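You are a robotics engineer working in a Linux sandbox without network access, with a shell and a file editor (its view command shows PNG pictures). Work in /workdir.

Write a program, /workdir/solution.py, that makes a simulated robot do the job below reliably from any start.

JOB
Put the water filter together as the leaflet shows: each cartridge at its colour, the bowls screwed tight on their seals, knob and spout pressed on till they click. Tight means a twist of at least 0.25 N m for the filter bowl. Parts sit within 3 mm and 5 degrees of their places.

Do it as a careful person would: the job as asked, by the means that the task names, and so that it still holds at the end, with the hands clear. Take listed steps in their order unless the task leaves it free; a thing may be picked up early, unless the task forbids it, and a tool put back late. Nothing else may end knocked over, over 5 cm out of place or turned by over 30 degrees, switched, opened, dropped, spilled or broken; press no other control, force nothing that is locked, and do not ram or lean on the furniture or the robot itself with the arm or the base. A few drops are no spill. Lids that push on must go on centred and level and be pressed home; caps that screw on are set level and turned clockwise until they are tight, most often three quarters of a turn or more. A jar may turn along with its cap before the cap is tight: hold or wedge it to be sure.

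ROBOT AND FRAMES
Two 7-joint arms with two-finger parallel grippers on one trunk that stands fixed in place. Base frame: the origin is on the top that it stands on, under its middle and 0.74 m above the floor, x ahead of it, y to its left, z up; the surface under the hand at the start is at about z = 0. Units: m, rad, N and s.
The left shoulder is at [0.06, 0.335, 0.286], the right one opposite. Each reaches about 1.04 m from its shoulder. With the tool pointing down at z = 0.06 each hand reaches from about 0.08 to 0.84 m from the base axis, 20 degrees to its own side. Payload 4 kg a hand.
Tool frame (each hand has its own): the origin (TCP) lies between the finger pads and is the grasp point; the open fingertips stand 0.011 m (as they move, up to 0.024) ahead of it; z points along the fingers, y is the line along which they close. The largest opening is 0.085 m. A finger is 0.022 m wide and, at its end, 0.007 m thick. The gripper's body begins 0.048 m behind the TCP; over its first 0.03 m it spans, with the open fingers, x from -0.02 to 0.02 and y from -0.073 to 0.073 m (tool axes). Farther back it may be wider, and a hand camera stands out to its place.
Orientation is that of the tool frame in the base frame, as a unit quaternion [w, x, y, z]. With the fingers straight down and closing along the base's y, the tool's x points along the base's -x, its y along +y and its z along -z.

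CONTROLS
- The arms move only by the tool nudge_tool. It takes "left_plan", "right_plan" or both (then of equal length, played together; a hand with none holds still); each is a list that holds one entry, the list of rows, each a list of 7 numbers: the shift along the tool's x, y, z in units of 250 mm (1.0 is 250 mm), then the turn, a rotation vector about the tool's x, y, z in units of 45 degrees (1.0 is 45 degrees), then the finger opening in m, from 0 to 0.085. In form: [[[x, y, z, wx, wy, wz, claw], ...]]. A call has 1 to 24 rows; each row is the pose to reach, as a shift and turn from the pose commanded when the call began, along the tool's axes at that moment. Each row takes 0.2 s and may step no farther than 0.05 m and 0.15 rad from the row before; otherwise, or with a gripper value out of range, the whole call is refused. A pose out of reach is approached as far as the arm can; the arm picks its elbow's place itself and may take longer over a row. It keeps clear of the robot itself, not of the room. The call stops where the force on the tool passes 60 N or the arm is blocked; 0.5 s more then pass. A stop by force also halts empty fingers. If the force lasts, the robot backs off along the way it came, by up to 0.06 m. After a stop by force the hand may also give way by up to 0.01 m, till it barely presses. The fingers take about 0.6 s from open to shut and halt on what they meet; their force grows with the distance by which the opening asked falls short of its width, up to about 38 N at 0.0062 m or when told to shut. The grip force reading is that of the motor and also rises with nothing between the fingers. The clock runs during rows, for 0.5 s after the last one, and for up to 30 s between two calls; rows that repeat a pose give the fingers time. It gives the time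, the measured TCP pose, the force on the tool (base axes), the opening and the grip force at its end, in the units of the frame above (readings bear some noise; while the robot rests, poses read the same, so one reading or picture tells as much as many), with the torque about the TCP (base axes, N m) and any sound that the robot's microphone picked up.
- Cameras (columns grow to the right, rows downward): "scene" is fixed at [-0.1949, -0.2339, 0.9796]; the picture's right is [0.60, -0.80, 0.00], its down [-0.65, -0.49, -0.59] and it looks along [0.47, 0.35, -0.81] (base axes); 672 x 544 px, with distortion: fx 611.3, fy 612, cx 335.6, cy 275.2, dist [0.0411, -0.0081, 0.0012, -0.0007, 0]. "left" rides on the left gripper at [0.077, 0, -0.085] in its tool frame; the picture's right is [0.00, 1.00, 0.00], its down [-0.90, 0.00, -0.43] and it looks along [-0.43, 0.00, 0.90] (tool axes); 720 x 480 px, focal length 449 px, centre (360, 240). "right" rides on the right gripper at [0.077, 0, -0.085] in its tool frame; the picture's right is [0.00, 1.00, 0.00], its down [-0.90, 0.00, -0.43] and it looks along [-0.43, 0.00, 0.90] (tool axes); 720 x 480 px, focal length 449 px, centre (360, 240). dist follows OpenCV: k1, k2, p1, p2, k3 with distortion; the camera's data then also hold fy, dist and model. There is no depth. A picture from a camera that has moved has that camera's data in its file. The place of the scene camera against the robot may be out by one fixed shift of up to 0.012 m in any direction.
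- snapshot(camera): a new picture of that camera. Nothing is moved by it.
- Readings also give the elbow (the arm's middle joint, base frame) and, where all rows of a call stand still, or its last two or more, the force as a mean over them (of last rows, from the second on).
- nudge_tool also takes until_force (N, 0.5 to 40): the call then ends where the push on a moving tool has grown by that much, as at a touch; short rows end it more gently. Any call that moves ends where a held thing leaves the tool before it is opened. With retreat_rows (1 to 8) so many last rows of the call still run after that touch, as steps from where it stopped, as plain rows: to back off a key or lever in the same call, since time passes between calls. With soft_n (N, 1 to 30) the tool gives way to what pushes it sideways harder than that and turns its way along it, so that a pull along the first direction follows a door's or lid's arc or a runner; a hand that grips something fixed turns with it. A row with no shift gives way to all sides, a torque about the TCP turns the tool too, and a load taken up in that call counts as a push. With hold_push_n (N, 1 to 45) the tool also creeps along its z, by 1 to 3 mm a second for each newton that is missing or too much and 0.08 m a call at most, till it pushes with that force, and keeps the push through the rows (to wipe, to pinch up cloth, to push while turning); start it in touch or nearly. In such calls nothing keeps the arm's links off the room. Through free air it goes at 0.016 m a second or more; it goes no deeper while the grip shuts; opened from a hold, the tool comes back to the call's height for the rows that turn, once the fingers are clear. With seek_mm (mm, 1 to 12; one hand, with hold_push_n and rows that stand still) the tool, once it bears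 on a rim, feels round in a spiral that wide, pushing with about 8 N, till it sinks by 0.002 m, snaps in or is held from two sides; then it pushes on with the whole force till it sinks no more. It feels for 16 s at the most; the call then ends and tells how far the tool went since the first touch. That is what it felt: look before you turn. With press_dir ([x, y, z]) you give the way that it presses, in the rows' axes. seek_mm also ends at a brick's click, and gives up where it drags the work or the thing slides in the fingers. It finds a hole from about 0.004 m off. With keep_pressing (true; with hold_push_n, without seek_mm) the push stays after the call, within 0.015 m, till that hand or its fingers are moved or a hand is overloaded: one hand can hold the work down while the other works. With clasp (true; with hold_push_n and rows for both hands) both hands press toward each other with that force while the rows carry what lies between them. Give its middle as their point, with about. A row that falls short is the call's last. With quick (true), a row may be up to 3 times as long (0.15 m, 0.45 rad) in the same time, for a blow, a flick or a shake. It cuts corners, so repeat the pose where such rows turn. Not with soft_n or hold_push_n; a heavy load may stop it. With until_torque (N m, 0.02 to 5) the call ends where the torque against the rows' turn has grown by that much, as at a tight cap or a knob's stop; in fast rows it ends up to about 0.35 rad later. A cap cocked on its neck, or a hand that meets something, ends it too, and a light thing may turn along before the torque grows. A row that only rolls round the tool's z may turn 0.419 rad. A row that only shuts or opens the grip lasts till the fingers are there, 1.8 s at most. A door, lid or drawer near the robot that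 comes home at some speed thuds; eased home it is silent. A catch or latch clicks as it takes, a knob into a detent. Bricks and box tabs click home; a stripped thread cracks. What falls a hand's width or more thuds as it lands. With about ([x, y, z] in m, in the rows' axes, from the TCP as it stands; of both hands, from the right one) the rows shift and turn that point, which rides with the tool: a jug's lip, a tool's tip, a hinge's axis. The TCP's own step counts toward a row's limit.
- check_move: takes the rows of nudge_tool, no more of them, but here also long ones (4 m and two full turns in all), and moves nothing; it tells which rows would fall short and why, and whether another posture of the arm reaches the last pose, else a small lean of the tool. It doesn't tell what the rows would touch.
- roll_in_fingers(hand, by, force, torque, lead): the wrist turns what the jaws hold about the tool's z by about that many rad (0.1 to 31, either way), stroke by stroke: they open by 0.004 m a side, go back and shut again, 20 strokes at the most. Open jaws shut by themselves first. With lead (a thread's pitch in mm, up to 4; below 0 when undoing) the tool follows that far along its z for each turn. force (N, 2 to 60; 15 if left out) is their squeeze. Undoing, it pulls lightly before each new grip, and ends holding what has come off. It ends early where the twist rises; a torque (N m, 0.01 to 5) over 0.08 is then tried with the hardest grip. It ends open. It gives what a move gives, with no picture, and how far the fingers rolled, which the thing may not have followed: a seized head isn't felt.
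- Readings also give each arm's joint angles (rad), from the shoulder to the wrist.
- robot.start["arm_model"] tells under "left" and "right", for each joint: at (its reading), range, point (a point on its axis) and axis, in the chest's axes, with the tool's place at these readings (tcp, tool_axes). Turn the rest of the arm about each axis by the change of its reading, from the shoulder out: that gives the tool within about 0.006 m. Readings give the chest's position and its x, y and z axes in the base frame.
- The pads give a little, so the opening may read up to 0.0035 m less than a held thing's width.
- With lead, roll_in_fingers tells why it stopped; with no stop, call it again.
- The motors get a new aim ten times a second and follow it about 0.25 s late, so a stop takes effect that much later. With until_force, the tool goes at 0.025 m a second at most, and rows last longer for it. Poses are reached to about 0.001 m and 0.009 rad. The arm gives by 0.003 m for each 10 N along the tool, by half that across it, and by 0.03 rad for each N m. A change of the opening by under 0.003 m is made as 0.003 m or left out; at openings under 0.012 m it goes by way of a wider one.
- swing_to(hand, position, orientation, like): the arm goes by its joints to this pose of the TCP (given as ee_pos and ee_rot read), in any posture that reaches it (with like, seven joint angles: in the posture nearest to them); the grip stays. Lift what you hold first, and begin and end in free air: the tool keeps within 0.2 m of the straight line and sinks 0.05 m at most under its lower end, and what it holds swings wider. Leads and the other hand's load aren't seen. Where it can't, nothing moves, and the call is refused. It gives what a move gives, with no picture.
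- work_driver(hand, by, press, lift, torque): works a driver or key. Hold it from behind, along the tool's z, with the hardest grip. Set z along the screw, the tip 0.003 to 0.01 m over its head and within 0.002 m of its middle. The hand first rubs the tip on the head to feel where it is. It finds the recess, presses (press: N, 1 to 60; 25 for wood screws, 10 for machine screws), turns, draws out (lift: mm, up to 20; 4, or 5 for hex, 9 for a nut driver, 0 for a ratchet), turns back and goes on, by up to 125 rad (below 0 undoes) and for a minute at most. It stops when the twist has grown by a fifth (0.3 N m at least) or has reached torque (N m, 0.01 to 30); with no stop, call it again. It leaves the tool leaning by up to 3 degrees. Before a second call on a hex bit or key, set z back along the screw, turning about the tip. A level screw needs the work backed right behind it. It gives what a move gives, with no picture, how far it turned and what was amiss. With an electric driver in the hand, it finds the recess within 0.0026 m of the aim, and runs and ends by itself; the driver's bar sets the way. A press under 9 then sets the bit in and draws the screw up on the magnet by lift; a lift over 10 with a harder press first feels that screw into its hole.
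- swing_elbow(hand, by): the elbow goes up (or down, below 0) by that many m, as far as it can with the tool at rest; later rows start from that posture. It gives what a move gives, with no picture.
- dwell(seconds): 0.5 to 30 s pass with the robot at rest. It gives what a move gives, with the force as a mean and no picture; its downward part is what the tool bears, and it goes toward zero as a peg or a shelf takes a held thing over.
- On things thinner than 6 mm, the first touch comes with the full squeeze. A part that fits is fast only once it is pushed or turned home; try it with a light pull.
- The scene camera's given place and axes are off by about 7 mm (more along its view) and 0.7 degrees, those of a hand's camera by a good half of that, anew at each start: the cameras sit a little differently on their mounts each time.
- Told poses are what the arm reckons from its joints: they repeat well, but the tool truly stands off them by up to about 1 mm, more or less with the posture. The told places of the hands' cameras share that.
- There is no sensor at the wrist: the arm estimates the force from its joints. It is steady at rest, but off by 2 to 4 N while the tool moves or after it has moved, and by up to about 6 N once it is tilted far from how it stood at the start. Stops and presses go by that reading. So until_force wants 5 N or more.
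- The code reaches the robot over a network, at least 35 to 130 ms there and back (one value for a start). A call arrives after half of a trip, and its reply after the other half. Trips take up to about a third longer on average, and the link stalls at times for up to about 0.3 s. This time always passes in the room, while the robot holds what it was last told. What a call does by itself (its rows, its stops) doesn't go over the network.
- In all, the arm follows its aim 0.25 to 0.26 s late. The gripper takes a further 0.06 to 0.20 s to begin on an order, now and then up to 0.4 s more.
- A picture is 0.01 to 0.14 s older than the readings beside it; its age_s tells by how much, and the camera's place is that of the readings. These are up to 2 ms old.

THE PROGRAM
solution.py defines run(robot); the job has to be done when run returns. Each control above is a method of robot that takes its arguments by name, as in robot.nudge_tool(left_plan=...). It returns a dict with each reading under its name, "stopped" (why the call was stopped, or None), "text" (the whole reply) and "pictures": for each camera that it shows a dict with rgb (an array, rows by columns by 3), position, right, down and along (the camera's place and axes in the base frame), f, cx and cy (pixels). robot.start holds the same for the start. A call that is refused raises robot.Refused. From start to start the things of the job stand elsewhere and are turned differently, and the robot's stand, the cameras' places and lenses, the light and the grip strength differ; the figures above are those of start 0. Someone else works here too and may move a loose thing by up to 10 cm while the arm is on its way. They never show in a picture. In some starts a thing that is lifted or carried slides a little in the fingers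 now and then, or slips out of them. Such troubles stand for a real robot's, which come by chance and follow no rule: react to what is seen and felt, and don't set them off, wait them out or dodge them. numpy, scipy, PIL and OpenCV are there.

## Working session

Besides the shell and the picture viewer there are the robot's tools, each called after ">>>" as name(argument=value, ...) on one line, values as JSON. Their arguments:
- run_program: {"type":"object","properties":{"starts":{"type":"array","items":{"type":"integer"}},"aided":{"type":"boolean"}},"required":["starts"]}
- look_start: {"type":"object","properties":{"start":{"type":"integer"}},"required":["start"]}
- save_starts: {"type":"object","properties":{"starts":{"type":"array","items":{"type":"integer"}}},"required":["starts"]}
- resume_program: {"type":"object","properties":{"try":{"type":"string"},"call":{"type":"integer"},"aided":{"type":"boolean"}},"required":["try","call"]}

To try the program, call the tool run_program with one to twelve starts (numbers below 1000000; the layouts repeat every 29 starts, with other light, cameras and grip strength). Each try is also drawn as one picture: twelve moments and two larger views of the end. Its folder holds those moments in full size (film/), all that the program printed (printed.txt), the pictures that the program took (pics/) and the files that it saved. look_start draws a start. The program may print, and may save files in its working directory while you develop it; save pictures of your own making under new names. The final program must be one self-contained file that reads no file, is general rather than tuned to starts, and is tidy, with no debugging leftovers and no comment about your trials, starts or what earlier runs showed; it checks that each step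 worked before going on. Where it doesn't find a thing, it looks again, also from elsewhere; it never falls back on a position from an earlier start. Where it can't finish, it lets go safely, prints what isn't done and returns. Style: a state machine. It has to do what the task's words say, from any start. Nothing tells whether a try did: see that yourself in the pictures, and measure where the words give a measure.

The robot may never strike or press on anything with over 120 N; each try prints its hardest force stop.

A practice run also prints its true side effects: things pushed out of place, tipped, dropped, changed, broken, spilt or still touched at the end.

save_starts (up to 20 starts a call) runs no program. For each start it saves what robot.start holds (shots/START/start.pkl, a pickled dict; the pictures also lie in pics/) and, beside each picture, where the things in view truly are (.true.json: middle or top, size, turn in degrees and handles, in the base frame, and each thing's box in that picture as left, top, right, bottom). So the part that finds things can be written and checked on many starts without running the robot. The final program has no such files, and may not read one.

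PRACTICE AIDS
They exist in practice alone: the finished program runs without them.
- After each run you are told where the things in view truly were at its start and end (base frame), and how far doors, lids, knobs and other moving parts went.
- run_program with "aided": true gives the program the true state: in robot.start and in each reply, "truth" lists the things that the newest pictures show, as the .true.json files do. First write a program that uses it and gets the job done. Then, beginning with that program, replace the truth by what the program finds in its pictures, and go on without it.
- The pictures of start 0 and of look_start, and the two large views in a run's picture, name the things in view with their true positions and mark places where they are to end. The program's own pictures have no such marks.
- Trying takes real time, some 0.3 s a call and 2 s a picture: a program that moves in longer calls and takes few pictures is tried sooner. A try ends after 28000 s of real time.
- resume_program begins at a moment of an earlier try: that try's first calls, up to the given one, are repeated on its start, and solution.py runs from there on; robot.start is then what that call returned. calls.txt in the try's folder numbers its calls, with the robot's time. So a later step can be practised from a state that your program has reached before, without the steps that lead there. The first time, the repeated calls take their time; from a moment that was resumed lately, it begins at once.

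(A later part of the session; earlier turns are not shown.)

```bash
cd /workdir && cat src/50_scene* src/55_plans*
```

```text
# ---------------------------------------------------------------- what is known of the table

class Part:
    """One part: where it is (None while it is lost), where it was last, and whether it sits on the head."""

    def __init__(self, kind):
        self.kind, self.frame, self.last_place, self.seated = kind, None, None, False

    @property
    def middle(self):
        return carry(self.frame, self.kind.middle)

    def lose(self, place=None):
        self.last_place = self.middle if place is None else place
        self.frame, self.seated = None, False


class Scene:
    def __init__(self, rig):
        self.rig = rig
        self.head = self.leaflet = self.board = None
        self.parts = [Part(kind) for kind in [SEAL] * 3 + list(CARTRIDGES.values()) + [BOWL] * 3 + [KNOB, SPOUT]]

    def lost(self):
        return [part for part in self.parts if part.frame is None]

    def wall(self):
        """Whatever may stand behind the leaflet."""
        shoulders = carry(inverse(self.head), [arm.chain.shoulder for arm in self.rig.arms.values()])
        back = max(carry(inverse(self.head), origin(self.leaflet))[1] + 0.12, shoulders[:, 1].max() + 0.1)
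        return Block(self.head, [-1.0, back, 0.0], [1.0, back + 0.5, 1.2])

    def solids(self, without=None):
        """All that the arms have to keep clear of."""
        if self.leaflet is None:
            return [Block(pose(), [0.1, -1.0, 0.0], [1.2, 1.0, 0.28])]
        solids = [TABLE, self.wall()] + head_solids(self.head) + leaflet_solids(self.leaflet)
        solids += [] if self.board is None else board_solids(self.board)
        for part in self.parts:
            if part is not without and part.frame is not None:
                solids += part.kind.solids(part.frame)
            elif part is not without:
                solids.append(Block(pose(), [-0.1, -1.0, 0.0], [1.2, 1.0, 0.06 + part.kind.length]))
        return solids

    def clutter(self, part, on_head=False):
        """What could hide a part in a picture, or pass for it."""
        on_head = on_head or part.kind is SEAL or part.frame is not None and self.over_head(part.middle)
        others = [other for other in self.parts if other is not part and other.frame is not None
                  and other.kind is not SEAL and (other.seated or part.frame is not None)]
        return (leaflet_solids(self.leaflet) + ([] if on_head else head_solids(self.head))
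                + [solid for other in others for solid in other.kind.solids(other.frame)])

    def over_head(self, point):
        return head_solids(self.head)[0].distance(point * [1, 1, 0]) < 0.005

    def on_boss(self, seal):
        """Whether a seal lies flat round one of the board's bosses."""
        return slant(seal) < 0.14 and min(norm(carry(inverse(self.board), origin(seal)) - boss - SHOULDER * UP)
                                          for boss in BOSSES) < 0.005

    def update(self, views):
        """Forgets the loose parts that are gone from their places in the views, and takes in those that show."""
        for part in self.parts:
            if part.frame is not None and not part.seated and part.kind is not SPOUT:
                clutter = self.clutter(part)
                seeing = [view for view in views if in_sight(view, part.kind, part.frame, clutter) > 0.8]
                if seeing:
                    frame, _ = refit(seeing, part.kind, part.frame, 0.007, clutter, part.kind is not SEAL)
                    before, after = (likeness(seeing, part.kind, item, clutter) for item in (part.frame, frame))
                    if max(before, after) < 0.4:
                        part.lose()
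                    elif after > before + 0.15:
                        part.frame = frame
        for kind in dict.fromkeys(part.kind for part in self.lost()):
            if kind is SPOUT and self.parts[-1].last_place is None:
                self.take_in_board(views)
                continue
            for _, frame in find_parts(views, kind, self.clutter(Part(kind))):
                middle = carry(frame, kind.middle)
                waiting = [part for part in self.lost() if part.kind is kind]
                taken = [part for part in self.parts if part.frame is not None and part.kind.layer == kind.layer
                         and norm(part.middle - middle) < max(kind.radius, part.kind.radius) + 0.008]
                if waiting and not taken and norm((self.cells() - middle)[:, :2]).min() < 0.05:
                    waiting[0].frame = frame

    def take_in_board(self, views):
        """The spout first stands in its holder on the board, under the seals."""
        self.board = find_board(views, [part.frame for part in self.parts if part.kind is SEAL and part.frame is not None])
        if self.board is not None:
            self.parts[-1].frame = self.board @ pose(HOLDER + 0.009 * UP, lean(0.03))

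    def cells(self):
        """Places all over the table at which a part could be."""
        x, y = np.meshgrid(np.arange(-0.48, 0.67, 0.06), np.arange(-0.48, 0.4, 0.06))
        cells = carry(self.head, np.column_stack([x.ravel(), y.ravel(), np.full(x.size, 0.03)]))
        reach = np.min([norm(cells - arm.chain.shoulder) for arm in self.rig.arms.values()], axis=0)
        return cells[(reach < 0.98) & (cells[:, 0] > -0.06) & (self.wall().distance(cells) > 0)]

    def free_spots(self, part, count):
        """Bare places on the table, round the head, where a part can be put down."""
        x, y = np.meshgrid(np.arange(-0.3, 0.46, 0.04), np.arange(-0.24, 0.13, 0.04))
        spots = carry(self.head, np.column_stack([x.ravel(), y.ravel(), 0 * x.ravel()]))
        solids = self.solids(part)[1:] + MAST + [arm.chain.pedestal() for arm in self.rig.arms.values()]
        gap = clearance(spots[:, None] + 0.02 * UP, 0.0, solids, care=0.11)
        chosen = []
        for i in np.argsort(0.1 * norm(spots - origin(self.head)) - gap):
            if gap[i] > 0.03 + part.kind.length / 2 and spots[i, 0] > 0.15 and all(norm(spots[i] - spot) > 0.1 for spot in chosen):
                chosen.append(spots[i])
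        return chosen[:count]

# ---------------------------------------------------------------- how the parts are handled

def hold(point, tilt, back=0.0, yaw=0.0, cant=0.0):
    """A tool pose in a part's frame: it points at a point, tilted (degrees) about the line along which it closes."""
    axes = lean(math.radians(cant)) @ spin(math.radians(yaw)) @ lean(math.radians(tilt)) @ DOWNWARD
    return pose(point, axes) @ pose([0.0, 0.0, -back])


def axial_holds(*rows):
    """Holds on a part's axis, from rows of height, tilt, setback and cost; the camera goes to either side."""
    return [(hold(height * UP, sign * tilt, back), cost + 0.2 * (sign > 0 and tilt > 20))
            for height, tilt, back, cost in rows for sign in ((1, -1) if tilt % 180 else (1,))]


class Handling:
    """How a kind of part is held and set onto the head.

    The fingers come in at opening and read width on the part. The part's end first meets the head at height entry
    and comes to rest in the pose seat, or at most slack higher; once it is fast, it stands at height home.
    """

    def __init__(self, holds, opening, width, entry, seat, home, slack, margin=0.002):
        self.holds, self.costs = np.array([item[0] for item in holds]), np.array([item[1] for item in holds])
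        self.opening, self.width, self.entry, self.seat, self.home = opening, width, entry, seat, home
        self.slack, self.margin = slack, margin


CARTRIDGE_HANDLING = Handling(
    axial_holds((0.09, 0, 0, 0), (0.088, 15, 0, 0.2), (0.085, 30, 0, 0.5), (0.082, 45, 0, 0.9), (0.074, 40, 0.009, 1.3),
                (0.074, 50, 0.009, 1.2), (0.086, 50, 0.009, 1.4), (0.08, 62, 0.009, 1.6), (0.07, 90, 0.008, 2.0)),
    0.05, 0.034, 0.06, pose(DECK * UP), DECK, 0.011)
HANDLING = {
    SEAL: Handling(
        [(hold([SEAL.WALL, 0.0, 0.0025], tilt, 0.022 + 0.0002 * abs(tilt), yaw, cant), abs(tilt) / 8 + abs(cant) / 30)
         for tilt in (0, -12, 12) for yaw in (-90, 90) for cant in (0, -7, 7)],
        0.017, 0.006, 0.06, pose(0.0477 * UP, lean(-0.1)), DECK + 0.0005, 0.005, margin=-0.0005),
    **{kind: CARTRIDGE_HANDLING for kind in CARTRIDGES.values()},
    BOWL: Handling(
        axial_holds((0.089, 0, 0, 0), (0.089, 15, 0, 0.2), (0.087, 30, 0, 0.4), (0.083, 40, 0, 0.7), (0.072, 50, 0, 0.6),
                    (0.085, 50, 0, 0.7), (0.085, 62, 0, 1.1), (0.085, 75, 0, 1.6), (0.06, 90, 0, 2.0),
                    (0.03, 130, 0, 2.0), (0.018, 180, 0, 2.0)),
        0.072, 0.055, DECK + 0.104, pose(0.0485 * UP), 0.0395, 0.012),
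    KNOB: Handling(
        axial_holds((0.0125, 0, 0.0145, 0), (0.0145, 15, 0.0145, 0.4), (0.016, 30, 0.016, 0.8), (0.014, 50, 0.018, 1.5),
                    (0.0125, 90, 0.014, 2.0), (0.011, 130, 0.018, 2.0), (0.0125, 180, 0.0145, 2.0)),
        0.042, 0.027, 0.053, pose(0.043 * UP), 0.042, 0.005, margin=0.0015),
    SPOUT: Handling(
        [(hold([0.008, 0.0, 0.128], tilt, 0.0, yaw), abs(tilt) / 25 + yaw / 120) for tilt in (0, -15, 15, -30, 30)
         for yaw in (0, 180)]
        + [(hold(height * UP, sign * tilt, back, yaw), cost) for sign in (-1, 1) for yaw in (-90, 90)
           for height, tilt, back, cost in ((0.036, 50, 0.0235, 3.0), (0.036, 65, 0.021, 3.3), (0.085, 90, 0.02, 3.5))],
        0.028, 0.008, 0.056, pose(0.0346 * UP), 0.034, 0.011, margin=0.0005),
}
SPINS = pose(axes=spin(np.arange(24) * np.pi / 12))
APPROACH = np.array([0.0, 0.02, 0.04, 0.06])
GOOSENECK = pose(axes=spin(-np.pi / 2))


def alike(kind, frame):
    """All the frames that describe a part at this pose equally well."""
    if kind is SPOUT:
        return frame[None]
    if kind is SEAL and slant(frame) > 0.14:
        return frame @ pose(axes=spin(heading(frame[2, :2]) + np.array([-0.2, 0.0, 0.2])))
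    frames = [frame, turned_over(kind, frame)] if kind in CARTRIDGES.values() else [frame]
    return np.concatenate([item @ pose(axes=spin(heading(item[2, :2]))) @ SPINS for item in frames])


def backed(tools, distances):
    """Tool poses drawn back along their own z; a list of distances adds an axis."""
    steps = pose(np.multiply.outer(-np.asarray(distances), UP))
    return (tools[..., None, :, :] if np.ndim(distances) else tools) @ steps


class Move:
    """A way to bring a part from one frame to another: the arm, its hold, and how high the part goes over each."""

    def __init__(self, arm, grasp, source, lift, target, drop):
        self.arm, self.grasp, self.source, self.lift, self.target, self.drop = arm, grasp, source, lift, target, drop


def centred(grasp, planned):
    """A measured hold, less what the closing fingers take out: they bring the part midway and square between them."""
    off = inverse(planned) @ grasp
    return planned @ pose(origin(off) * [1, 0, 1], lean(turn_vector(off[:3, :3])[1]))


def held_balls(kind, grasp):
    balls = kind.balls()
    return np.column_stack([carry(inverse(grasp), balls[:, :3]), balls[:, 3]])


def stations(arm, kind, frames, height, solids, holds=None):
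    """The cost and the posture of each hold (rows) on a part at each frame (columns), with room to come and go."""
    handling = HANDLING[kind]
    tools = frames @ (handling.holds if holds is None else holds)[:, None]
    poses = np.concatenate([backed(tools, APPROACH), raised(tools[:, :, None], np.array([0.5, 1.0]) * height)], axis=2)
    shut = arm.hand_gap(tools, [TABLE], handling.width, NO_LOAD) > handling.margin
    cost, postures = np.full(shut.shape, np.inf), np.zeros(shut.shape + (7,))
    cost[shut], postures[shut] = arm.strain(poses[shut], solids, handling.opening, margin=handling.margin)
    return cost, postures


def moves(arms, kind, frame, targets, drop, solids, dearest=np.inf):
    """Yields the moves that bring a part from its frame to one of the targets, the easiest first."""
    handling, sources, lift, options = HANDLING[kind], alike(kind, frame), 0.05, []
    for arm in arms:
        picks, pick_postures = stations(arm, kind, sources, lift, solids)
        usable = np.flatnonzero(np.isfinite(picks).any(axis=1) & (handling.costs < dearest))
        if not len(usable):
            continue
        sets, set_postures = stations(arm, kind, targets, drop, solids, handling.holds[usable])
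        for row, h in enumerate(usable):
            way = np.abs(pick_postures[h][:, None] - set_postures[row]) @ [2, 1, 1, 1, 1, 1, 0.7]
            cost = handling.costs[h] + picks[h][:, None] + sets[row] + 0.12 * way + 0.4 * arm.parked
            for i, j in zip(*np.unravel_index(np.argsort(cost, axis=None)[:2], cost.shape)):
                if np.isfinite(cost[i, j]):
                    options.append((cost[i, j], Move(arm, handling.holds[h], sources[i], lift, targets[j], drop)))
    for _, move in sorted(options, key=lambda option: option[0]):
        yield move


def prying(seal, board):
    """Tool paths that grip a seal across its boss and rock it up and sideways until one side stands free."""
    stages = [(0.0, 0, 0.0), (0.001, 6, 0.0013), (0.002, 12, 0.0022), (0.005, 15, 0.0022), (0.008, 18, 0.0022),
              (0.011, 20, 0.0015)]
    rocking = np.array([pose([shift, 0.0, rise], lean(math.radians(angle))) for shift, angle, rise in stages])
    choices = list(itertools.product((-1, 1), (0.0, -0.3, 0.3), (-90, 90), (0, -12, 12)))
    paths = [pose(carry(seal, SEAL.middle), board[:3, :3] @ spin(side * np.pi / 2 + skew))
             @ rocking @ hold(np.zeros(3), tilt, 0.0155, yaw) for side, skew, yaw, tilt in choices]
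    return np.array(paths), np.array([2 * abs(skew) + abs(tilt) / 10 for _, skew, _, tilt in choices])


def camera_over(eye, target):
    """The tool's pose for a picture from eye toward target, with the robot's forward direction up in it."""
    sight = unit(np.subtract(target, eye))
    right = unit(np.cross(sight, [1.0, 0.0, 0.0]))
    return pose(eye, np.column_stack([right, np.cross(sight, right), sight])) @ inverse(CAMERA_MOUNT)


def viewpoints(target, distance):
    """Camera poses that show a point a little above the picture's middle, with their slants and distances."""
    slants, bearings, rolls, spans = (grid.ravel() for grid in np.meshgrid(
        [0.1, 0.35, 0.6, 0.85], np.arange(10) * np.pi / 5, np.arange(8) * np.pi / 4, [distance, 1.35 * distance]))
    sights = spin(bearings) @ lean(slants) @ DOWNWARD @ spin(rolls)
    return pose(target - spans[:, None] * sights[..., 2], sights @ turn([-0.15, 0.0, 0.0])), slants, spans
```

```bash
cd /workdir && cat src/60_job*
```

```text
# ---------------------------------------------------------------- the job

SURVEY = [((0.36, 0.33, 0.62), (0.3, 0.36, 0.0)), ((0.36, 0.08, 0.58), (0.3, 0.0, 0.0)),
          ((0.5, 0.2, 0.62), (0.62, 0.12, 0.0)), ((0.45, 0.3, 0.6), (0.6, 0.45, 0.0))]
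FAR_LOOKS = [(0.04, 0.36, 0.1), (0.06, 0.36, 0.35)]
NEAR_LOOKS = [(0.15, 0.15, 0.35), (0.15, 0.15, 0.35), (0.0, 0.17, 0.35), (-0.05, 0.17, 0.6)]
TIGHT = 0.55
MOST_TRIES = 12


class Step:
    """One line of the leaflet: a kind of part and its place on the head."""

    def __init__(self, name, kind, place):
        self.name, self.kind, self.place = name, kind, place
        self.part, self.done, self.tries = None, False, 0


class Job:
    """A state machine: each state is a method that returns the next one. A setback leads to recover."""

    def __init__(self, robot):
        self.rig = Rig(robot)
        self.arms = list(self.rig.arms.values())
        self.scene = Scene(self.rig)
        self.views, self.head_views, self.heads, self.steps, self.unseen = [], {}, {}, [], None
        self.rough = list(self.arms)
        self.step = self.move = None
        self.setbacks = 0

    def run(self):
        state = self.survey
        while state:
            try:
                state = state()
            except Setback as setback:
                print(f"Setback in {state.__name__}: {setback}.")
                self.setbacks += 1
                if isinstance(setback, Slip):
                    self.step.part.lose(origin(self.move.arm.tool) * [1, 1, 0])
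                state = self.recover if self.setbacks < 60 else self.finish

    # ------------------------------------------------------------ getting about

    def park(self, arm):
        """Puts an arm up and out of the other's way."""
        solids, outward = self.scene.solids(), np.sign(arm.chain.shoulder[1])
        for bearing, reach, height in ((1.4, 0.32, 0.48), (0.7, 0.32, 0.52), (0.0, 0.3, 0.6), (-0.3, 0.3, 0.6)):
            rest = pose(arm.chain.shoulder * [1, 1, 0], spin(outward * bearing)) @ pose([reach, 0, height], spin(np.pi) @ DOWNWARD)
            if not arm.parked and arm.hand_gap(rest, solids) > 0.02:
                arm.parked = arm.travel(rest, solids)

    def go(self, arm, goal, without=None):
        self.park(arm.other)
        if not arm.travel(goal, self.scene.solids(without)):
            raise Setback(f"the {arm.name} hand has no clear way")

    def look(self, arms, target, distance, slant_wanted, earlier=(), variety=0.0):
        """A picture of a point by the first arm that can take one, from another side than the earlier ones."""
        solids = self.scene.solids()
        cameras, slants, spans = viewpoints(target, distance)
        wish = 2 * np.abs(slants - slant_wanted) + 2 * (spans / distance - 1)
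        sights = unit(origin(cameras) - target)
        if earlier:
            aside = [np.arccos(np.clip(sights @ unit(origin(view.camera) - target), -1, 1)) for view in earlier]
            turned = [apart(cameras, view.camera)[1] for view in earlier]
            wish += 4 * ramp(np.min(aside, axis=0), 0.5, 0.0) + variety * ramp(np.min(turned, axis=0), 1.2, 0.0)
        hiding = [solid for solid in solids + MAST if solid.distance(target) > 0.012 and solid.bound < 0.5]
        lines = target + sights[:, None] * np.linspace(0.04, distance, 8)[:, None]
        wish += 4 * ramp(clearance(lines, 0.0, hiding), 0.03, 0.0)
        tools = cameras @ inverse(CAMERA_MOUNT)
        for arm in arms:
            strain, postures = arm.strain(tools[:, None], solids, FULL_OPENING, arm.load, margin=0.02)
            cost = wish + strain + 0.2 * np.abs(postures - arm.joints).sum(axis=1)
            for i in np.argsort(cost)[:min(6, np.isfinite(cost).sum())]:
                self.park(arm.other)
                arm.opening = FULL_OPENING
                if arm.travel(tools[i], solids):
                    return arm.snapshot()
        raise Setback("no camera can be brought to see the place")

    def handiest(self, *points):
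        """The arms, the one that reaches the points more easily first."""
        return sorted(self.arms, key=lambda arm: 0.06 * arm.parked + max(
            abs(norm((point - arm.chain.shoulder)[:2]) - 0.36) for point in points))

    def withdraw(self, arm, height):
        """Lifts a hand straight up, or else back along its fingers."""
        if arm.tool[2, 3] < height:
            solids, rise = self.scene.solids(self.step and self.step.part), height - arm.tool[2, 3]
            for goal in (raised(arm.tool, rise), backed(arm.tool, min(rise, 0.08))):
                path = between(arm.tool, goal, np.linspace(0.0, 1.0, 6))
                gaps = arm.hand_gap(path, solids)
                if gaps.min() > min(gaps[0], 0.004) - 0.002 and arm.passable(path):
                    arm.slide(goal)
                    return

    def spot(self, arm, height=0.0):
        """The present step's place on the head, as this arm measures it."""
        return self.heads[arm] @ pose(self.step.place + height * UP)

    # ------------------------------------------------------------ states that take stock

    def survey(self):
        """Pictures from high up, until they show the head and the leaflet."""
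        scene, arms = self.scene, sorted(self.arms, key=lambda arm: -abs(arm.tool[1, 3]))
        scene.head = scene.leaflet = None
        for number, stop in enumerate(SURVEY):
            for arm in arms:
                side = [1, np.sign(arm.chain.shoulder[1]), 1]
                if number:
                    arm.other.travel(camera_over(*(np.array(SURVEY[0]) * side * [1, -1, 1])), scene.solids())
                if arm.travel(camera_over(*(np.array(stop) * side)), scene.solids()):
                    self.views.append(arm.snapshot())
                if number and (head := find_head(self.views)) is not None:
                    scene.head, scene.leaflet = head, find_leaflet(self.views, head)
                    if scene.leaflet is not None:
                        return self.take_stock
        raise Setback("the head and the leaflet were not both found")

    def calibrate(self, arm, stops):
        """A hand looks at the head from several sides, which tells where the head is and how the camera sits."""
        views = self.head_views.setdefault(arm, [])
        for x, distance, tilt in stops:
            try:
                views.append(self.look([arm], carry(self.scene.head, [x, 0.0, 0.05]), distance, tilt, views, 3.0))
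            except Setback as setback:
                print(f"The {arm.name} hand leaves out a look at the head: {setback}.")
        if len(views) < 2:
            raise Setback(f"the {arm.name} camera can't be brought to see the head")
        head = self.heads.get(arm, fit(views[:1], HEAD_STAGES, self.scene.head, FLAT_PLAY)[0])
        for _ in range(2):
            head, share = fit(views, HEAD_STAGES, pose(origin(head) * [1, 1, 0], head[:3, :3]),
                              [0.01, 0.01, 0.0002, 0.0, 0.0, 0.03], calibrate=True)
        if share < 0.65:
            views.clear()
            raise Setback(f"the {arm.name} camera's pictures of the head don't agree")
        self.heads[arm] = self.scene.head = head
        return views

    def take_stock(self):
        """Reads the necks' colours, lists the steps, and notes the parts that the pictures so far show."""
        for arm in self.handiest(origin(self.scene.head)):
            self.views += self.calibrate(arm, FAR_LOOKS)
        colours = neck_colours(self.views, self.scene.head)
        if colours is None:
            raise Setback("the necks' colours can't be told")
        necks = sorted(colours, key=lambda colour: -norm(carry(self.scene.head, colours[colour])))
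        self.steps = [Step(f"{kind.name} at the {colour} neck", kind, colours[colour])
                      for kinds in ([SEAL] * 3, [CARTRIDGES[colour] for colour in necks], [BOWL] * 3)
                      for kind, colour in zip(kinds, necks)]
        self.steps += [Step("knob", KNOB, STEM), Step("spout", SPOUT, SOCKET)]
        self.scene.update(self.views)
        self.unseen = self.scene.cells()
        for view in self.views:
            self.unseen = self.unseen[~view.shows(self.unseen, 0.06)]
        return self.search

    def search(self):
        """Looks over the table until every part is known, first where a lost one was last."""
        scene, fresh = self.scene, self.unseen is None
        for slant_wanted in (0.1, 0.5, 0.3):
            unseen, self.unseen = scene.cells() if self.unseen is None else self.unseen, None
            while scene.lost() and len(unseen):
                hint = next((part.last_place for part in scene.lost() if part.last_place is not None), origin(scene.head))
                company = (norm(unseen[:, None] - unseen) < 0.15).sum(axis=1)
                target = hint if fresh else unseen[np.argmax(company - 45 * norm(unseen - hint))]
                unseen, fresh = unseen[norm(unseen - target) > 0.08], False
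                try:
                    view = self.look(self.handiest(target), target, 0.4, slant_wanted)
                except Setback:
                    continue
                unseen = unseen[~view.shows(unseen, 0.06)]
                scene.update([view])
        return self.finish if scene.lost() else self.choose

    def look_closer(self):
        """Once all that stands on the table is known, a hand can go near the head and measure finely."""
        arm = min(self.rough, key=lambda arm: arm.parked)
        self.calibrate(arm, NEAR_LOOKS)
        self.rough.remove(arm)
        return self.choose

    def choose(self):
        """Takes up the first step that is not done, with the nearest loose part of its kind."""
        if self.scene.lost():
            return self.search
        if self.rough:
            return self.look_closer
        self.step = step = next((step for step in self.steps if not step.done), None)
        if step is None or step.tries >= MOST_TRIES:
            return self.finish
        step.tries += 1
        if step.part is None:
            place = carry(self.scene.head, step.place)
            step.part = min((part for part in self.scene.parts if part.kind is step.kind and not part.seated),
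                            key=lambda part: norm(part.middle - place))
        return self.check if step.part.seated else self.examine

    def examine(self):
        """Measures the part from two sides."""
        scene, part, kind = self.scene, self.step.part, self.step.kind
        arms, views = self.handiest(part.middle, carry(scene.head, self.step.place)), []
        for tilt in (0.2, 0.6):
            views.append(self.look(arms, part.middle, 0.24 + kind.length / 2, tilt, views))
            scene.update(views[-1:])
            if scene.lost():
                return self.search
        clutter = scene.clutter(part)
        frame, share = refit(views, kind, part.frame, 0.006, clutter)
        if kind is not SEAL and (flat := laid_flat(kind, frame)) is not None:
            rested, rested_share = refit(views, kind, flat, 0.004, clutter, resting=True)
            frame, share = (rested, rested_share) if rested_share > share - 0.25 else (frame, share)
        if share < 0.4:
            part.frame = frame
            raise Setback(f"the two pictures of the {kind.name} don't agree")
        part.frame = right_way_up(views, kind, frame)
        if kind in (SEAL, SPOUT):
            board, share = fit_board(views, scene.board)
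            scene.board = board if share > 0.5 else scene.board
        return self.loosen if kind is SEAL and scene.on_boss(part.frame) else self.plan

    # ------------------------------------------------------------ states that move a part

    def approach(self, arm, frame, grasp, opening, deeper=0.0):
        """Brings the open fingers round a part, after a last look at it; returns its frame."""
        part, kind = self.step.part, self.step.kind
        arm.opening = opening
        self.go(arm, backed(frame @ grasp, APPROACH[-1]))
        view, clutter = arm.snapshot(), self.scene.clutter(part)
        if in_sight(view, kind, frame, clutter) > 0.35:
            seen, share = refit([view], kind, frame, 0.004, clutter, resting=True)
            if share < 0.3 or norm(origin(seen) - origin(frame)) > 0.005:
                raise Setback(f"the {kind.name} is not where it was")
            frame = part.frame = shifted(frame, carry(seen, kind.middle) - carry(frame, kind.middle))
        arm.settle(backed(frame @ grasp, APPROACH[-1] - 0.01))
        if arm.feel(backed(frame @ grasp, -deeper)) > 0.004 + deeper:
            raise Setback(f"the fingers met something on their way to the {kind.name}")
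        if self.rig.reading["stopped"]:
            arm.slide(backed(arm.tool, 0.001))
        return frame

    def loosen(self):
        """A seal hugs its boss too closely to be pinched, so it is first rocked half off."""
        part = self.step.part
        flat = pose(origin(part.frame) * [1, 1, 0] + SHOULDER * UP)
        paths, costs = prying(flat, self.scene.board)
        poses = np.concatenate([paths, backed(paths[:, 0], APPROACH), raised(paths[:, -1:], 0.04)], axis=1)
        solids, options = self.scene.solids(part), []
        for arm in self.arms:
            strain, postures = arm.strain(poses, solids, 0.07)
            cost = costs + strain + 0.1 * np.abs(postures - arm.joints).sum(axis=1) + 0.4 * arm.parked
            options += [(cost[i], arm, paths[i]) for i in np.flatnonzero(np.isfinite(cost))]
        if not options:
            raise Setback("no hand can get at the seal")
        _, arm, path = min(options, key=lambda option: option[0])
        grasp = inverse(flat) @ path[0]
        path = self.approach(arm, flat, grasp, 0.07) @ inverse(flat) @ path
        arm.settle(path[0])
        arm.grip(0.063)
        arm.grip(0.055)
        arm.nudge(path[1:])
        arm.grip(0.068)
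        arm.slide(raised(arm.tool, 0.04))
        part.frame = path[-1] @ inverse(grasp)
        return self.examine

    def plan(self):
        """Finds a move onto the head, or else one to a place from which there is such a move."""
        step, scene = self.step, self.scene
        handling, solids = HANDLING[step.kind], scene.solids(step.part)
        drop = handling.entry + 0.018 - handling.seat[2, 3]
        seats = scene.head @ pose(step.place) @ SPINS @ handling.seat
        final = scene.head @ pose(step.place) @ GOOSENECK[None] @ handling.seat if step.kind is SPOUT else seats

        def onto_head(frame):
            return moves(self.arms, step.kind, frame, final, drop, solids, 3.0)

        def by_the_way():
            if step.kind is SPOUT:
                yield from itertools.islice(moves(self.arms, step.kind, step.part.frame, seats, drop, solids), 6)
            for spot in scene.free_spots(step.part, 6):
                for frame in shifted(step.kind.stagings, spot):
                    ways = list(itertools.islice(moves(self.arms, step.kind, step.part.frame, alike(step.kind, frame), 0.05, solids), 2))
                    if ways and next(onto_head(frame), None):
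                        yield from ways

        for self.move in itertools.chain(itertools.islice(onto_head(step.part.frame), 12), by_the_way()):
            if self.has_way(self.move, solids):
                return self.pick
        raise Setback(f"no hand can bring the {step.kind.name} to its place")

    def has_way(self, move, solids):
        """Whether the hand would get to the part, and on with it."""
        arm, kind = move.arm, self.step.kind
        grasp, opening = move.source @ move.grasp, arm.opening
        arm.opening = HANDLING[kind].opening
        able = arm.has_way(arm.tool, backed(grasp, APPROACH[-1]), solids + kind.solids(move.source))
        arm.load = held_balls(kind, move.grasp)
        able = able and arm.has_way(raised(grasp, move.lift), raised(move.target @ move.grasp, move.drop), solids)
        arm.opening, arm.load = opening, NO_LOAD
        return able

    def pick(self):
        move, kind = self.move, self.step.kind
        arm, handling = move.arm, HANDLING[kind]
        frame = self.approach(arm, move.source, move.grasp, handling.opening, 0.003 * (kind is SEAL))
        arm.grip(max(handling.width - 0.009, 0.0))
        if abs(arm.width - handling.width) > 0.0035:
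            raise Setback(f"the fingers closed to {arm.width:.3f} m, which is not the {kind.name}")
        move.grasp = centred(inverse(frame) @ arm.tool, move.grasp)
        arm.load = held_balls(kind, move.grasp)
        lifted = raised(arm.tool, move.lift)
        arm.arrive(arm.slide(lifted, 0.015), lifted)
        return self.bring

    def bring(self):
        move, kind, arm = self.move, self.step.kind, self.move.arm
        if self.on_head(move.target):
            move.target = self.heads[arm] @ inverse(self.scene.head) @ move.target
        self.go(arm, raised(move.target @ move.grasp, move.drop), self.step.part)
        if abs(arm.width - HANDLING[kind].width) > 0.0035:
            arm.load = NO_LOAD
            raise Slip(f"the {kind.name} is no longer in the fingers")
        return self.lower

    def on_head(self, frame):
        return norm((origin(frame) - carry(self.scene.head, self.step.place))[:2]) < 0.01

    def lower(self):
        """Measures how the part sits in the fingers, lowers it until it rests, and lets go."""
        move, part, kind, arm = self.move, self.step.part, self.step.kind, self.move.arm
        for _ in range(3):
            view = arm.snapshot()
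            seen = inverse(fit_in_hand(view, kind, arm.tool @ inverse(move.grasp))) @ arm.tool
            move.grasp = seen if kind is SEAL else centred(seen, move.grasp)
            goal = move.target @ move.grasp
            arm.settle(raised(goal, move.drop - 0.008))
            high = arm.feel(raised(goal, -0.012)) - 0.012
            if high < HANDLING[kind].slack:
                break
            arm.settle(raised(goal, move.drop))
        else:
            raise Setback(f"the {kind.name} does not go down into its place")
        part.frame, part.seated = move.target, self.on_head(move.target)
        if kind is SPOUT and part.seated:
            part.seated = apart(move.target, self.spot(arm) @ GOOSENECK)[1] < 0.05 and move.grasp[2, 3] > 0.11
            if part.seated:
                self.press(arm)
        self.let_go(arm)
        return self.check if part.seated else self.choose

    def let_go(self, arm):
        arm.load = NO_LOAD
        arm.grip(HANDLING[self.step.kind].opening + 0.005 * (self.step.kind is SEAL))
        arm.slide(backed(arm.tool, APPROACH[-1]), 0.02)

    # ------------------------------------------------------------ states that make a part fast

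    def check(self):
        """Sees that the part sits at its place; one that doesn't is loose again, or lost."""
        step, part, kind = self.step, self.step.part, self.step.kind
        if kind is BOWL:
            return self.screw
        home, views = self.scene.head @ pose(step.place + HANDLING[kind].home * UP) @ GOOSENECK, []
        clutter = self.scene.clutter(part, on_head=True)
        for tilt in (0.3, 0.55):
            views.append(self.look(self.handiest(origin(home)), carry(home, kind.middle), 0.21 + kind.length / 2, tilt, views))
            home = self.spot(views[-1].arm, HANDLING[kind].home) @ GOOSENECK
            if sits(views[-1], kind, home, clutter):
                part.frame, step.done = home, kind is not KNOB
                return self.snap_on if kind is KNOB else self.choose
        frame, share = max((refit(views, kind, raised(home, rise), 0.007, clutter) for rise in (0.0, 0.01, 0.02)),
                           key=lambda item: item[1])
        part.lose(origin(home))
        part.frame = frame if share > 0.5 else None
        raise Setback(f"the {step.name} does not sit right")

    def over_place(self, height, opening):
        """Brings a hand upright over the step's place, to that height of its TCP; returns the arm and its pose."""
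        solids, options = self.scene.solids(), []
        for arm in self.arms:
            tools = self.spot(arm, height) @ SPINS @ pose(axes=DOWNWARD)
            strain, postures = arm.strain(raised(tools[:, None], np.array([0.0, -0.01, 0.03])),
                                          self.scene.solids(self.step.part), opening)
            cost = strain + 0.15 * np.abs(postures - arm.joints).sum(axis=1) + 0.2 * np.abs(postures[:, 6]) + 0.6 * arm.parked
            options += [(cost[i], arm, tools[i]) for i in np.flatnonzero(np.isfinite(cost))]
        for _, arm, tool in sorted(options, key=lambda option: option[0])[:8]:
            self.park(arm.other)
            arm.opening = opening
            if arm.travel(raised(tool, 0.03), solids):
                return arm, tool
        raise Setback(f"no hand gets upright over the {self.step.name}")

    def top_at(self, arm, tool, expected):
        """Feels with the shut fingertips for the top of what is at the step's place."""
        level = self.spot(arm)[2, 3] + fingertip(0.0)
        arm.settle(raised(tool, level + expected + 0.016 - tool[2, 3]))
        arm.grip(0.0)
        arm.feel(raised(tool, level + expected - 0.008 - tool[2, 3]))
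        return arm.tool[2, 3] - level

    def screw(self):
        """Turns the bowl down from above until it is tight, and feels that it has gone all the way."""
        step, handling = self.step, HANDLING[BOWL]
        arm, tool = self.over_place(handling.seat[2, 3] + 0.089, handling.opening + 0.006)
        if arm.feel(tool) > 0.004:
            step.part.lose()
            raise Setback("the fingers don't get round the bowl")
        tight = False
        for _ in range(4):
            reply = arm.command("roll_in_fingers", hand=arm.name, by=12, force=20, torque=TIGHT, lead=3)
            if tight := "twist" in str(reply["stopped"]):
                break
        arm.opening = handling.opening
        arm.slide(raised(arm.tool, 0.045))
        home = handling.home + BOWL.length
        top = self.top_at(arm, pose(origin(tool), spin(heading(-axis(arm.tool, 0))) @ DOWNWARD), home)
        arm.slide(raised(arm.tool, 0.03))
        if not tight or abs(top - home) > 0.0022:
            raise Setback(f"the {step.name} is not tight, its top stands {top - home:.4f} m high")
        step.part.frame, step.done = self.spot(arm, handling.home), True
        return self.choose

    def press(self, arm):
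        """Pushes straight down, harder and harder, until the part clicks home."""
        clicks = self.rig.clicks
        down = (inverse(arm.tool)[:3, :3] @ -UP).tolist()
        for force in (12, 18, 24, 30, 37, 45, 45):
            arm.nudge(np.tile(arm.tool, (5, 1, 1)), hold_push_n=force, press_dir=down)
            if self.rig.clicks > clicks:
                return
        raise Setback(f"the {self.step.name} did not click")

    def snap_on(self):
        home = HANDLING[KNOB].home + KNOB.length
        arm, tool = self.over_place(home + fingertip(0.0) + 0.012, 0.0)
        if abs(self.top_at(arm, tool, home) - home) > 0.004:
            self.step.part.lose()
            raise Setback("the knob is not on its stem")
        self.press(arm)
        arm.slide(raised(arm.tool, 0.04))
        self.step.done = True
        return self.choose

    # ------------------------------------------------------------ states that end something

    def recover(self):
        """Puts down what is held, gets the hands up, and goes on from what is known."""
        for arm in self.arms:
            if len(arm.load):
                self.put_down(arm)
            elif not arm.parked and self.step:
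                arm.grip(max(arm.opening, HANDLING[self.step.kind].opening))
            self.withdraw(arm, 0.2)
        return self.choose if self.steps else self.survey

    def put_down(self, arm):
        """Sets the held part on a bare place of the table, as it hangs in the hand."""
        part, kind = self.step.part, self.step.kind
        if not part.seated:
            held = arm.tool @ inverse(self.move.grasp)
            lowest = min(ball[2] - radius for ball, radius in zip(carry(held, kind.balls()[:, :3]), kind.balls()[:, 3]))
            for spot in self.scene.free_spots(part, 8):
                goal = shifted(arm.tool, spot - carry(held, kind.middle) * [1, 1, 0] - lowest * UP)
                if arm.travel(raised(goal, 0.03), self.scene.solids(part)):
                    arm.feel(raised(goal, -0.015))
                    break
            part.lose(origin(arm.tool) * [1, 1, 0])
        self.let_go(arm)

    def finish(self):
        """Gets the hands clear and tells what is left."""
        for arm in self.arms:
            try:
                if len(arm.load):
                    self.put_down(arm)
                self.withdraw(arm, 0.2)
                self.park(arm)
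            except Setback as setback:
                print(f"The {arm.name} hand stays where it is: {setback}.")
        undone = [step.name for step in self.steps if not step.done] if self.steps else ["the whole assembly"]
        undone += [f"finding the {part.kind.name}" for part in self.scene.lost() if self.steps]
        print("Not done: " + ", ".join(undone) + "." if undone else "The water filter is put together.")


def run(robot):
    Job(robot).run()
```

```bash
cd /workdir && cat dev/hooks.py dev/o_cap.py dev/o_cheat.py dev/o_mix.py dev/o_ks.py dev/o_s.py dev/sb.sh dev/ld.py dev/d1.py dev/base.py
```

```text
# ======== development hooks
import pickle as _pk, functools as _ft, time as _tm, traceback as _tb
_S={'n':0,'truth':[],'job':None,'state':'','meta':[]}
_LOG=open('log.txt','w')
def _log(*a): _print('%6.1f'%_S['job'].rig.reading['clock'],*a,flush=True,file=_LOG)
import builtins as _b
_print=_b.print
def print(*a):
    _log('>>',*a)
    if not str(a[0]).startswith('Setback'): _print(*a)
def _mm(v,d=1): return (np.asarray(v)*1000).round(d).tolist()
def _err(kind,frame):
    c=carry(frame,[0.0285,0,0.0755] if kind is SPOUT else kind.middle)
    tt=[t for t in _S['truth'] if kind.name in t['name']]
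    if not tt: return 'at %s tilt %.0f'%(_mm(c,0),np.degrees(slant(frame)))
    t=min(tt,key=lambda t:norm(c-t['centre']))
    s='err %s tilt %.0f/%s'%(_mm(c-t['centre']),np.degrees(slant(frame)),t['tilt'])
    if kind is BOWL and 60<t['tilt']<120: s+=' yawerr %.0f'%np.degrees(wrap(heading(axis(frame))-np.radians(t['yaw']-90)))
    if kind is SPOUT: s+=' yawerr %.0f'%np.degrees(wrap(heading(axis(frame,0))-np.radians(t['yaw']-90)))
    return s
_cmd=Arm.command
def _command(self,control,**k):
    r=_cmd(self,control,**k)
    if control=='snapshot':
        _S['truth']=r.get('truth') or []; p=r['pictures'][self.name]; j=_S['job']
        _S['meta'].append(dict(hand=self.name,pic={a:b for a,b in p.items() if a!='rgb'},truth=_S['truth'],state=_S['state'],lens=self.lens,step=j.step and j.step.name,
            grasp=j.move and j.move.grasp,heads={a.name:h for a,h in j.heads.items()},leaflet=j.scene.leaflet,board=j.scene.board,parts=[(q.kind.name,q.frame,q.seated) for q in j.scene.parts],
            last={a:b for a,b in self.rig.reading.items() if a not in('pictures','text','truth','arm_model')}))
        _pk.dump(_S['meta'],open('meta.pkl','wb'))
    elif control=='swing_to': _S['swings']=_S.get('swings',0)+1; _log('   swing',r['stopped'] or '')
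    elif control=='roll_in_fingers': _log('  roll',r.get('fingers rolled'),r.get('stopped'),'z',_mm(self.tool[2,3]),r.get('heard',''))
    elif control=='nudge_tool':
        if 'hold_push_n' in k: _log('  push',k['hold_push_n'],'z',_mm(self.tool[2,3]),r[self.name+'_contact_force'],r.get('heard',''),r['stopped'] or '')
        elif r.get('heard') or 'out of reach' in r['text'] or (r['stopped'] and 'as much as' not in r['stopped']): _log('  !!',r.get('heard',''),r['stopped'],'reach' if 'out of reach' in r['text'] else '')
    elif control=='check_move' and 'fall short' in r['text']: _log('  check_move:',r['text'][:160].replace('\n',' '))
    return r
Arm.command=_command
def _wrap(name):
    f=getattr(Job,name)
    @_ft.wraps(f)
    def g(self):
        _S['job']=self; _S['state']=name; t=_tm.process_time()
        if name not in('choose',): _log(name,'[%s]'%(self.step and self.step.name) if name in('examine','screw','snap_on') else '','#%d'%len(_S['meta']))
        r=f(self)
        if name in('take_stock','look_closer'):
            for a in self.arms: _log('  ',a.name,'head',_mm(origin(self.heads[a])),np.degrees(heading(axis(self.heads[a],0))).round(2),'lens',_mm(origin(a.lens)),_mm(turn_vector(a.lens[:3,:3])))
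        if name in('take_stock','search'): _log('   lost',[p.kind.name for p in self.scene.lost()])
        if name=='take_stock' and 'ONLY' in globals(): self.steps=[q for q in self.steps if ONLY(q)]
        if name=='examine' and self.step.part.frame is not None: _log('  ',_err(self.step.kind,self.step.part.frame))
        if name=='plan':
            m=self.move; _log('  ',m.arm.name,'hold',_mm(origin(m.grasp),0),'tilt %.0f'%np.degrees(np.arctan2(-m.grasp[0,2],-m.grasp[2,2])),'on head' if self.on_head(m.target) else 'STAGING %s'%_mm(origin(m.target),0),'cpu %.1f'%(_tm.process_time()-t))
        if name=='pick': _log('   width',self.move.arm.width,self.move.arm.squeeze)
        return r
    setattr(Job,name,g)
for _n in ('survey','take_stock','look_closer','search','choose','examine','loosen','plan','pick','bring','lower','check','screw','snap_on','recover','finish'): _wrap(_n)
_fih=fit_in_hand
def fit_in_hand(view,kind,frame):
    r=_fih(view,kind,frame); _log('   hand: expected',_err(kind,frame),'fitted',_err(kind,r)); return r
_feel=Arm.feel
def _f(self,goal,*a,**k):
    r=_feel(self,goal,*a,**k); _log('   feel short %.1f z %.1f'%(r*1000,self.tool[2,3]*1000)); return r
Arm.feel=_f
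_refit=refit
def refit(views,kind,frame,reach,*a,**k):
    r=_refit(views,kind,frame,reach,*a,**k)
    if reach<0.0065: _log('   refit',len(views),'share %.2f moved %.1f'%(r[1],1000*norm(origin(r[0])-origin(frame))),_err(kind,r[0]))
    return r
_sits=sits
def sits(view,kind,home,solids):
    global fit
    f0=fit
    def g(*a,**k):
        r=f0(*a,**k); _log('   sits share %.2f moved %.1f %.1f'%(r[1],1000*apart(r[0],a[2])[0],np.degrees(apart(r[0],a[2])[1])),'home',_err(kind,home)); return r
    fit=g
    try: return _sits(view,kind,home,solids)
    finally: fit=f0
_run=run
def run(robot):
    import os; _print(os.getcwd(),file=_LOG)
    _pk.dump({k:v for k,v in robot.start.items() if k!='pictures'},open('start.pkl','wb'))
    try: _run(robot)
    except Exception: _log(_tb.format_exc()); _print('CRASH',_tb.format_exc()[-300:])
    _print('setbacks',_S['job'].setbacks)
MOST_TRIES=4
_choose=Job.choose
def choose(self):
    return self.finish if self.rig.reading['clock']>1700 else _choose(self)
Job.choose=choose
_look=Job.look
def look(self,*a,**k):
    if _S['state']=='search':
        _S['looks']=_S.get('looks',0)+1
        if _S['looks']>22: raise Setback('dev cap')
    return _look(self,*a,**k)
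Job.look=look
_rwu=right_way_up
def right_way_up(views,kind,frame):
    f=_rwu(views,kind,frame)
    tt=[t for t in _S['truth'] if 'bowl' in t['name']]
    if kind is BOWL and tt:
        t=min(tt,key=lambda t:norm(carry(f,kind.middle)-t['centre']))
        up=axis(spin(np.radians(t['yaw']-90))@lean(np.radians(t['tilt'])))
        if up@axis(f)<0: _log('   WRONG END'); f=turned_over(kind,f)
    return f
import os as _os,re as _re
_n=int((_re.findall(r'start(\d+)',_os.getcwd()) or [0])[0])
ONLY=[lambda q:q.kind is not SEAL,lambda q:q.kind in(KNOB,SPOUT),lambda q:q.kind is SPOUT,lambda q:q.kind is BOWL][_n%4]
MOST_TRIES=3
_search=Job.search
def search(self):
    _S['searches']=_S.get('searches',0)+1
    return self.finish if _S['searches']>4 else _search(self)
Job.search=search
Scene.cells=(lambda f:lambda self:f(self))(Scene.cells)
ONLY=lambda q:q.kind in (KNOB,SPOUT)
MOST_TRIES=3
ONLY=lambda q:q.kind in (SPOUT,)
MOST_TRIES=3
for d in /workdir/runs/$1*; do echo "== $(basename $d)"; awk '/\[.*\] #/{s=$0; sub(/.*\[/,"",s); sub(/\].*/,"",s)} /#[0-9]+$/{n=$NF} /WRONG|>> [^N]|!!|STAGING|Trace|Error|lost \[.+\]/{ if ($0 !~ /put together/) print substr($0,1,150) "  {" s " " n "}"}' $d/log.txt; done
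from kin import *
KINDS={k.name:k for k in [SEAL,*CARTRIDGES.values(),BOWL,KNOB,SPOUT]}
class FV:
    def __init__(s,arm): s.arm=arm; s.camera=arm.tool@CAMERA_MOUNT
def job_at(d,i):
    d=glob.glob('/workdir/runs/'+d+'*')[0]; M=pickle.load(open(d+'/meta.pkl','rb')); x=M[i]
    k=Kin(int(d.split('start')[-1])%29); j=Job(k); S=j.scene
    for h in HANDS: k.put(h,np.array(x['last'][h+'_joint angles']))
    j.rig.reading=dict(k.r)
    j.heads={j.rig.arms[h]:H for h,H in x['heads'].items()}; S.head=x['heads']['left']; S.leaflet=x['leaflet']; S.board=x['board']
    for p,(n,f,s) in zip(S.parts,x['parts']): p.frame,p.seated=f,s
    j.rig.arms[x['hand']].other.parked=True
    if x['step']:
        kind=[q for q in KINDS.values() if x['step'].startswith(q.name)][0]
        place=STEM if kind is KNOB else SOCKET if kind is SPOUT else NECKS[['white','green','black'].index(x['step'].split()[-2])]
        j.step=Step(x['step'],kind,place); cam=np.array(x['pic']['position']); al=np.array(x['pic']['along'])
        j.step.part=min([p for p in S.parts if p.kind is kind and p.frame is not None and not p.seated],key=lambda p:-unit(p.middle-cam)@al,default=None)
    j.x=x; return j
from ld import *
def diag(j,arm,goal,sol):
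    sol=sol+arm.other.chain.solids(arm.other.joints); q=arm.joints
    print(' from',origin(arm.tool).round(3),axis(arm.tool).round(2),'q',q.round(2),'room %.2f gap %.3f link %.3f'%(arm.chain.room(q),arm.hand_gap(arm.tool,sol),arm.link_gap(q,sol)))
    g,room=arm.chain.solve(goal[None]); print(' to',origin(goal).round(3),axis(goal).round(2),'q',g[0].round(2),'room %.2f gap %.3f link %.3f'%(room[0],arm.hand_gap(goal,sol),arm.link_gap(g[0],sol)))
    rises=np.array([0,.02,.04,.07,.1,.14,.18,.23]); cols=raised(np.stack([arm.tool,goal])[:,None],rises); P,good=arm.feasible(np.stack([q,g[0]]),cols,sol)
    print(' col gaps',(arm.hand_gap(cols,sol)*1000).round().tolist(),good.astype(int).tolist())
    print(' routes',len(list(arm.routes(arm.tool,q,goal,sol))),'swing',arm.swing_way(arm.tool,q,goal,sol) is not None)
_t=Arm.travel
def tr(s,g,sol):
    t=time.time(); r=_t(s,g,sol); print('travel',s.name,r,round(time.time()-t,2))
    if not r and tr.n<1: tr.n+=1; diag(j,s,g,sol)
    return r
Arm.travel=tr; Arm.snapshot=lambda s:FV(s)
def attempt(f):
    tr.n=0
    try: print(f())
    except Setback as e: print('SETBACK',e)
    except AttributeError as e: print('got there')
if __name__=='__main__':
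    j=job_at('031_start151',68); a=j.arms[0]; a.parked=False; a.opening=.072; attempt(lambda:j.park(a))
    j=job_at('031_start155',16); attempt(j.loosen)
    j=job_at('031_start153',61); j.step.part.frame=turned_over(BOWL,j.step.part.frame) if 0 else j.step.part.frame; attempt(j.plan); print(j.move.arm.name,origin(j.move.target)); attempt(j.pick)
    j=job_at('031_start151',76); print([a.joints.round(2) for a in j.arms],[origin(a.tool).round(2) for a in j.arms])
import numpy as np, pickle, time
from scipy.spatial.transform import Rotation as Rot
def Rq(q): return Rot.from_quat([q[1],q[2],q[3],q[0]]).as_matrix()
def qR(R):
    x,y,z,w=Rot.from_matrix(R).as_quat(); return [float(w),float(x),float(y),float(z)]
def rv(R): return Rot.from_matrix(R).as_rotvec()
def Rv(v): return Rot.from_rotvec(v).as_matrix()
def Rz(a): return Rv([0,0,a])
DOWN=np.diag([-1.,1.,-1.])
CAM_P=np.array([0.077,0,-0.085]); 
CAM_R=np.array([[0,1,0],[-0.9026,0,-0.4305],[-0.4305,0,0.9026]]).T
def unit(v): v=np.asarray(v,float); return v/np.linalg.norm(v)
class Rig:
    def __init__(s,robot):
        s.r=robot; s.last=robot.start; s.claw={'left':0.085,'right':0.085}; s.log=[]
    def pose(s,h): return np.array(s.last[h+'_ee_pos']),Rq(s.last[h+'_ee_rot'])
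    def take(s,r):
        if 'left_ee_pos' in r: s.last=r
        return r
    def rows(s,h,p,R,step=0.045,turn=0.14):
        p0,R0=s.pose(h); d=R0.T@(np.asarray(p)-p0); w=rv(R0.T@R)
        n=int(max(1,np.ceil(np.linalg.norm(d)/step),np.ceil(np.linalg.norm(w)/turn)))
        return d,w,n
    def move(s,h,p,R=None,claw=None,step=0.045,turn=0.14,**kw):
        if claw is not None: s.claw[h]=claw
        if R is None: R=s.pose(h)[1]
        for _ in range(6):
            d,w,n=s.rows(h,p,R,step,turn); m=min(n,24)
            rows=[[*(d*(k+1)/n/0.25),*(w*(k+1)/n/(np.pi/4)),s.claw[h]] for k in range(m)]
            r=s.take(s.r.nudge_tool(**{h+'_plan':[[[float(x) for x in q] for q in rows]]},**kw))
            if r['stopped'] or m==n: break
        return r
    def look(s,h,eye,at,up_hint):
        a=unit(np.asarray(at)-eye); dn=-np.asarray(up_hint,float); dn=unit(dn-a*(dn@a)); rt=np.cross(dn,a)
        R=np.array([rt,dn,a]).T@CAM_R.T
        return s.move(h,np.asarray(eye)-R@CAM_P,R)
    def snap(s,c,name):
        r=s.r.snapshot(camera=c); p=r['pictures'][c]
        pickle.dump(dict(pic=p,truth=r.get('truth'),last={k:v for k,v in s.last.items() if k not in('pictures',)}),open(name+'.pkl','wb'))
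        return r
    def yawto(s,h,p,yaw,cur,tilt=None):
        p0,_=s.pose(h); n=int(np.ceil(abs(yaw-cur)/2.5+1e-9)) or 1
        for k in range(1,n+1):
            r=s.move(h,p0+(np.asarray(p)-p0)*k/n,Rz(cur+(yaw-cur)*k/n)@DOWN)
        return r
    def rep(s,h,r,tag=''):
        extra=[l for l in r['text'].split('\n') if not l.startswith(('left_','right_','chest','clock','left joints','right joints'))]
        print('%6.1f'%r['clock'],tag,r[h+'_ee_pos'],r[h+'_ee_rot'],'F',r[h+'_contact_force'],'T',r[h+'_torque'],'w',r[h+'_grip_width'],r[h+'_finger_force'],'q7',r[h+'_joint angles'][6],'STOP' if r['stopped'] else '',extra)
        return r
    def grip(s,h,w,n=1):
        s.claw[h]=w
        return s.take(s.r.nudge_tool(**{h+'_plan':[[[0,0,0,0,0,0,w]]*n]}))
    def fine(s,h,p,R,**kw):
        r=s.move(h,p,R,**kw)
        for _ in range(2):
            q,Q=s.pose(h)
            if r['stopped'] or (np.linalg.norm(q-p)<0.0004 and np.linalg.norm(rv(Q.T@R))<0.004): break
            r=s.move(h,p,R)
        return r
    def truth(s,name):
        r=s.r.snapshot(camera='scene')
        print('   truth',[(t['name'],t['centre'],t['size'],t['yaw'],t['tilt']) for t in r.get('truth',[]) if name in t['name']])
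```

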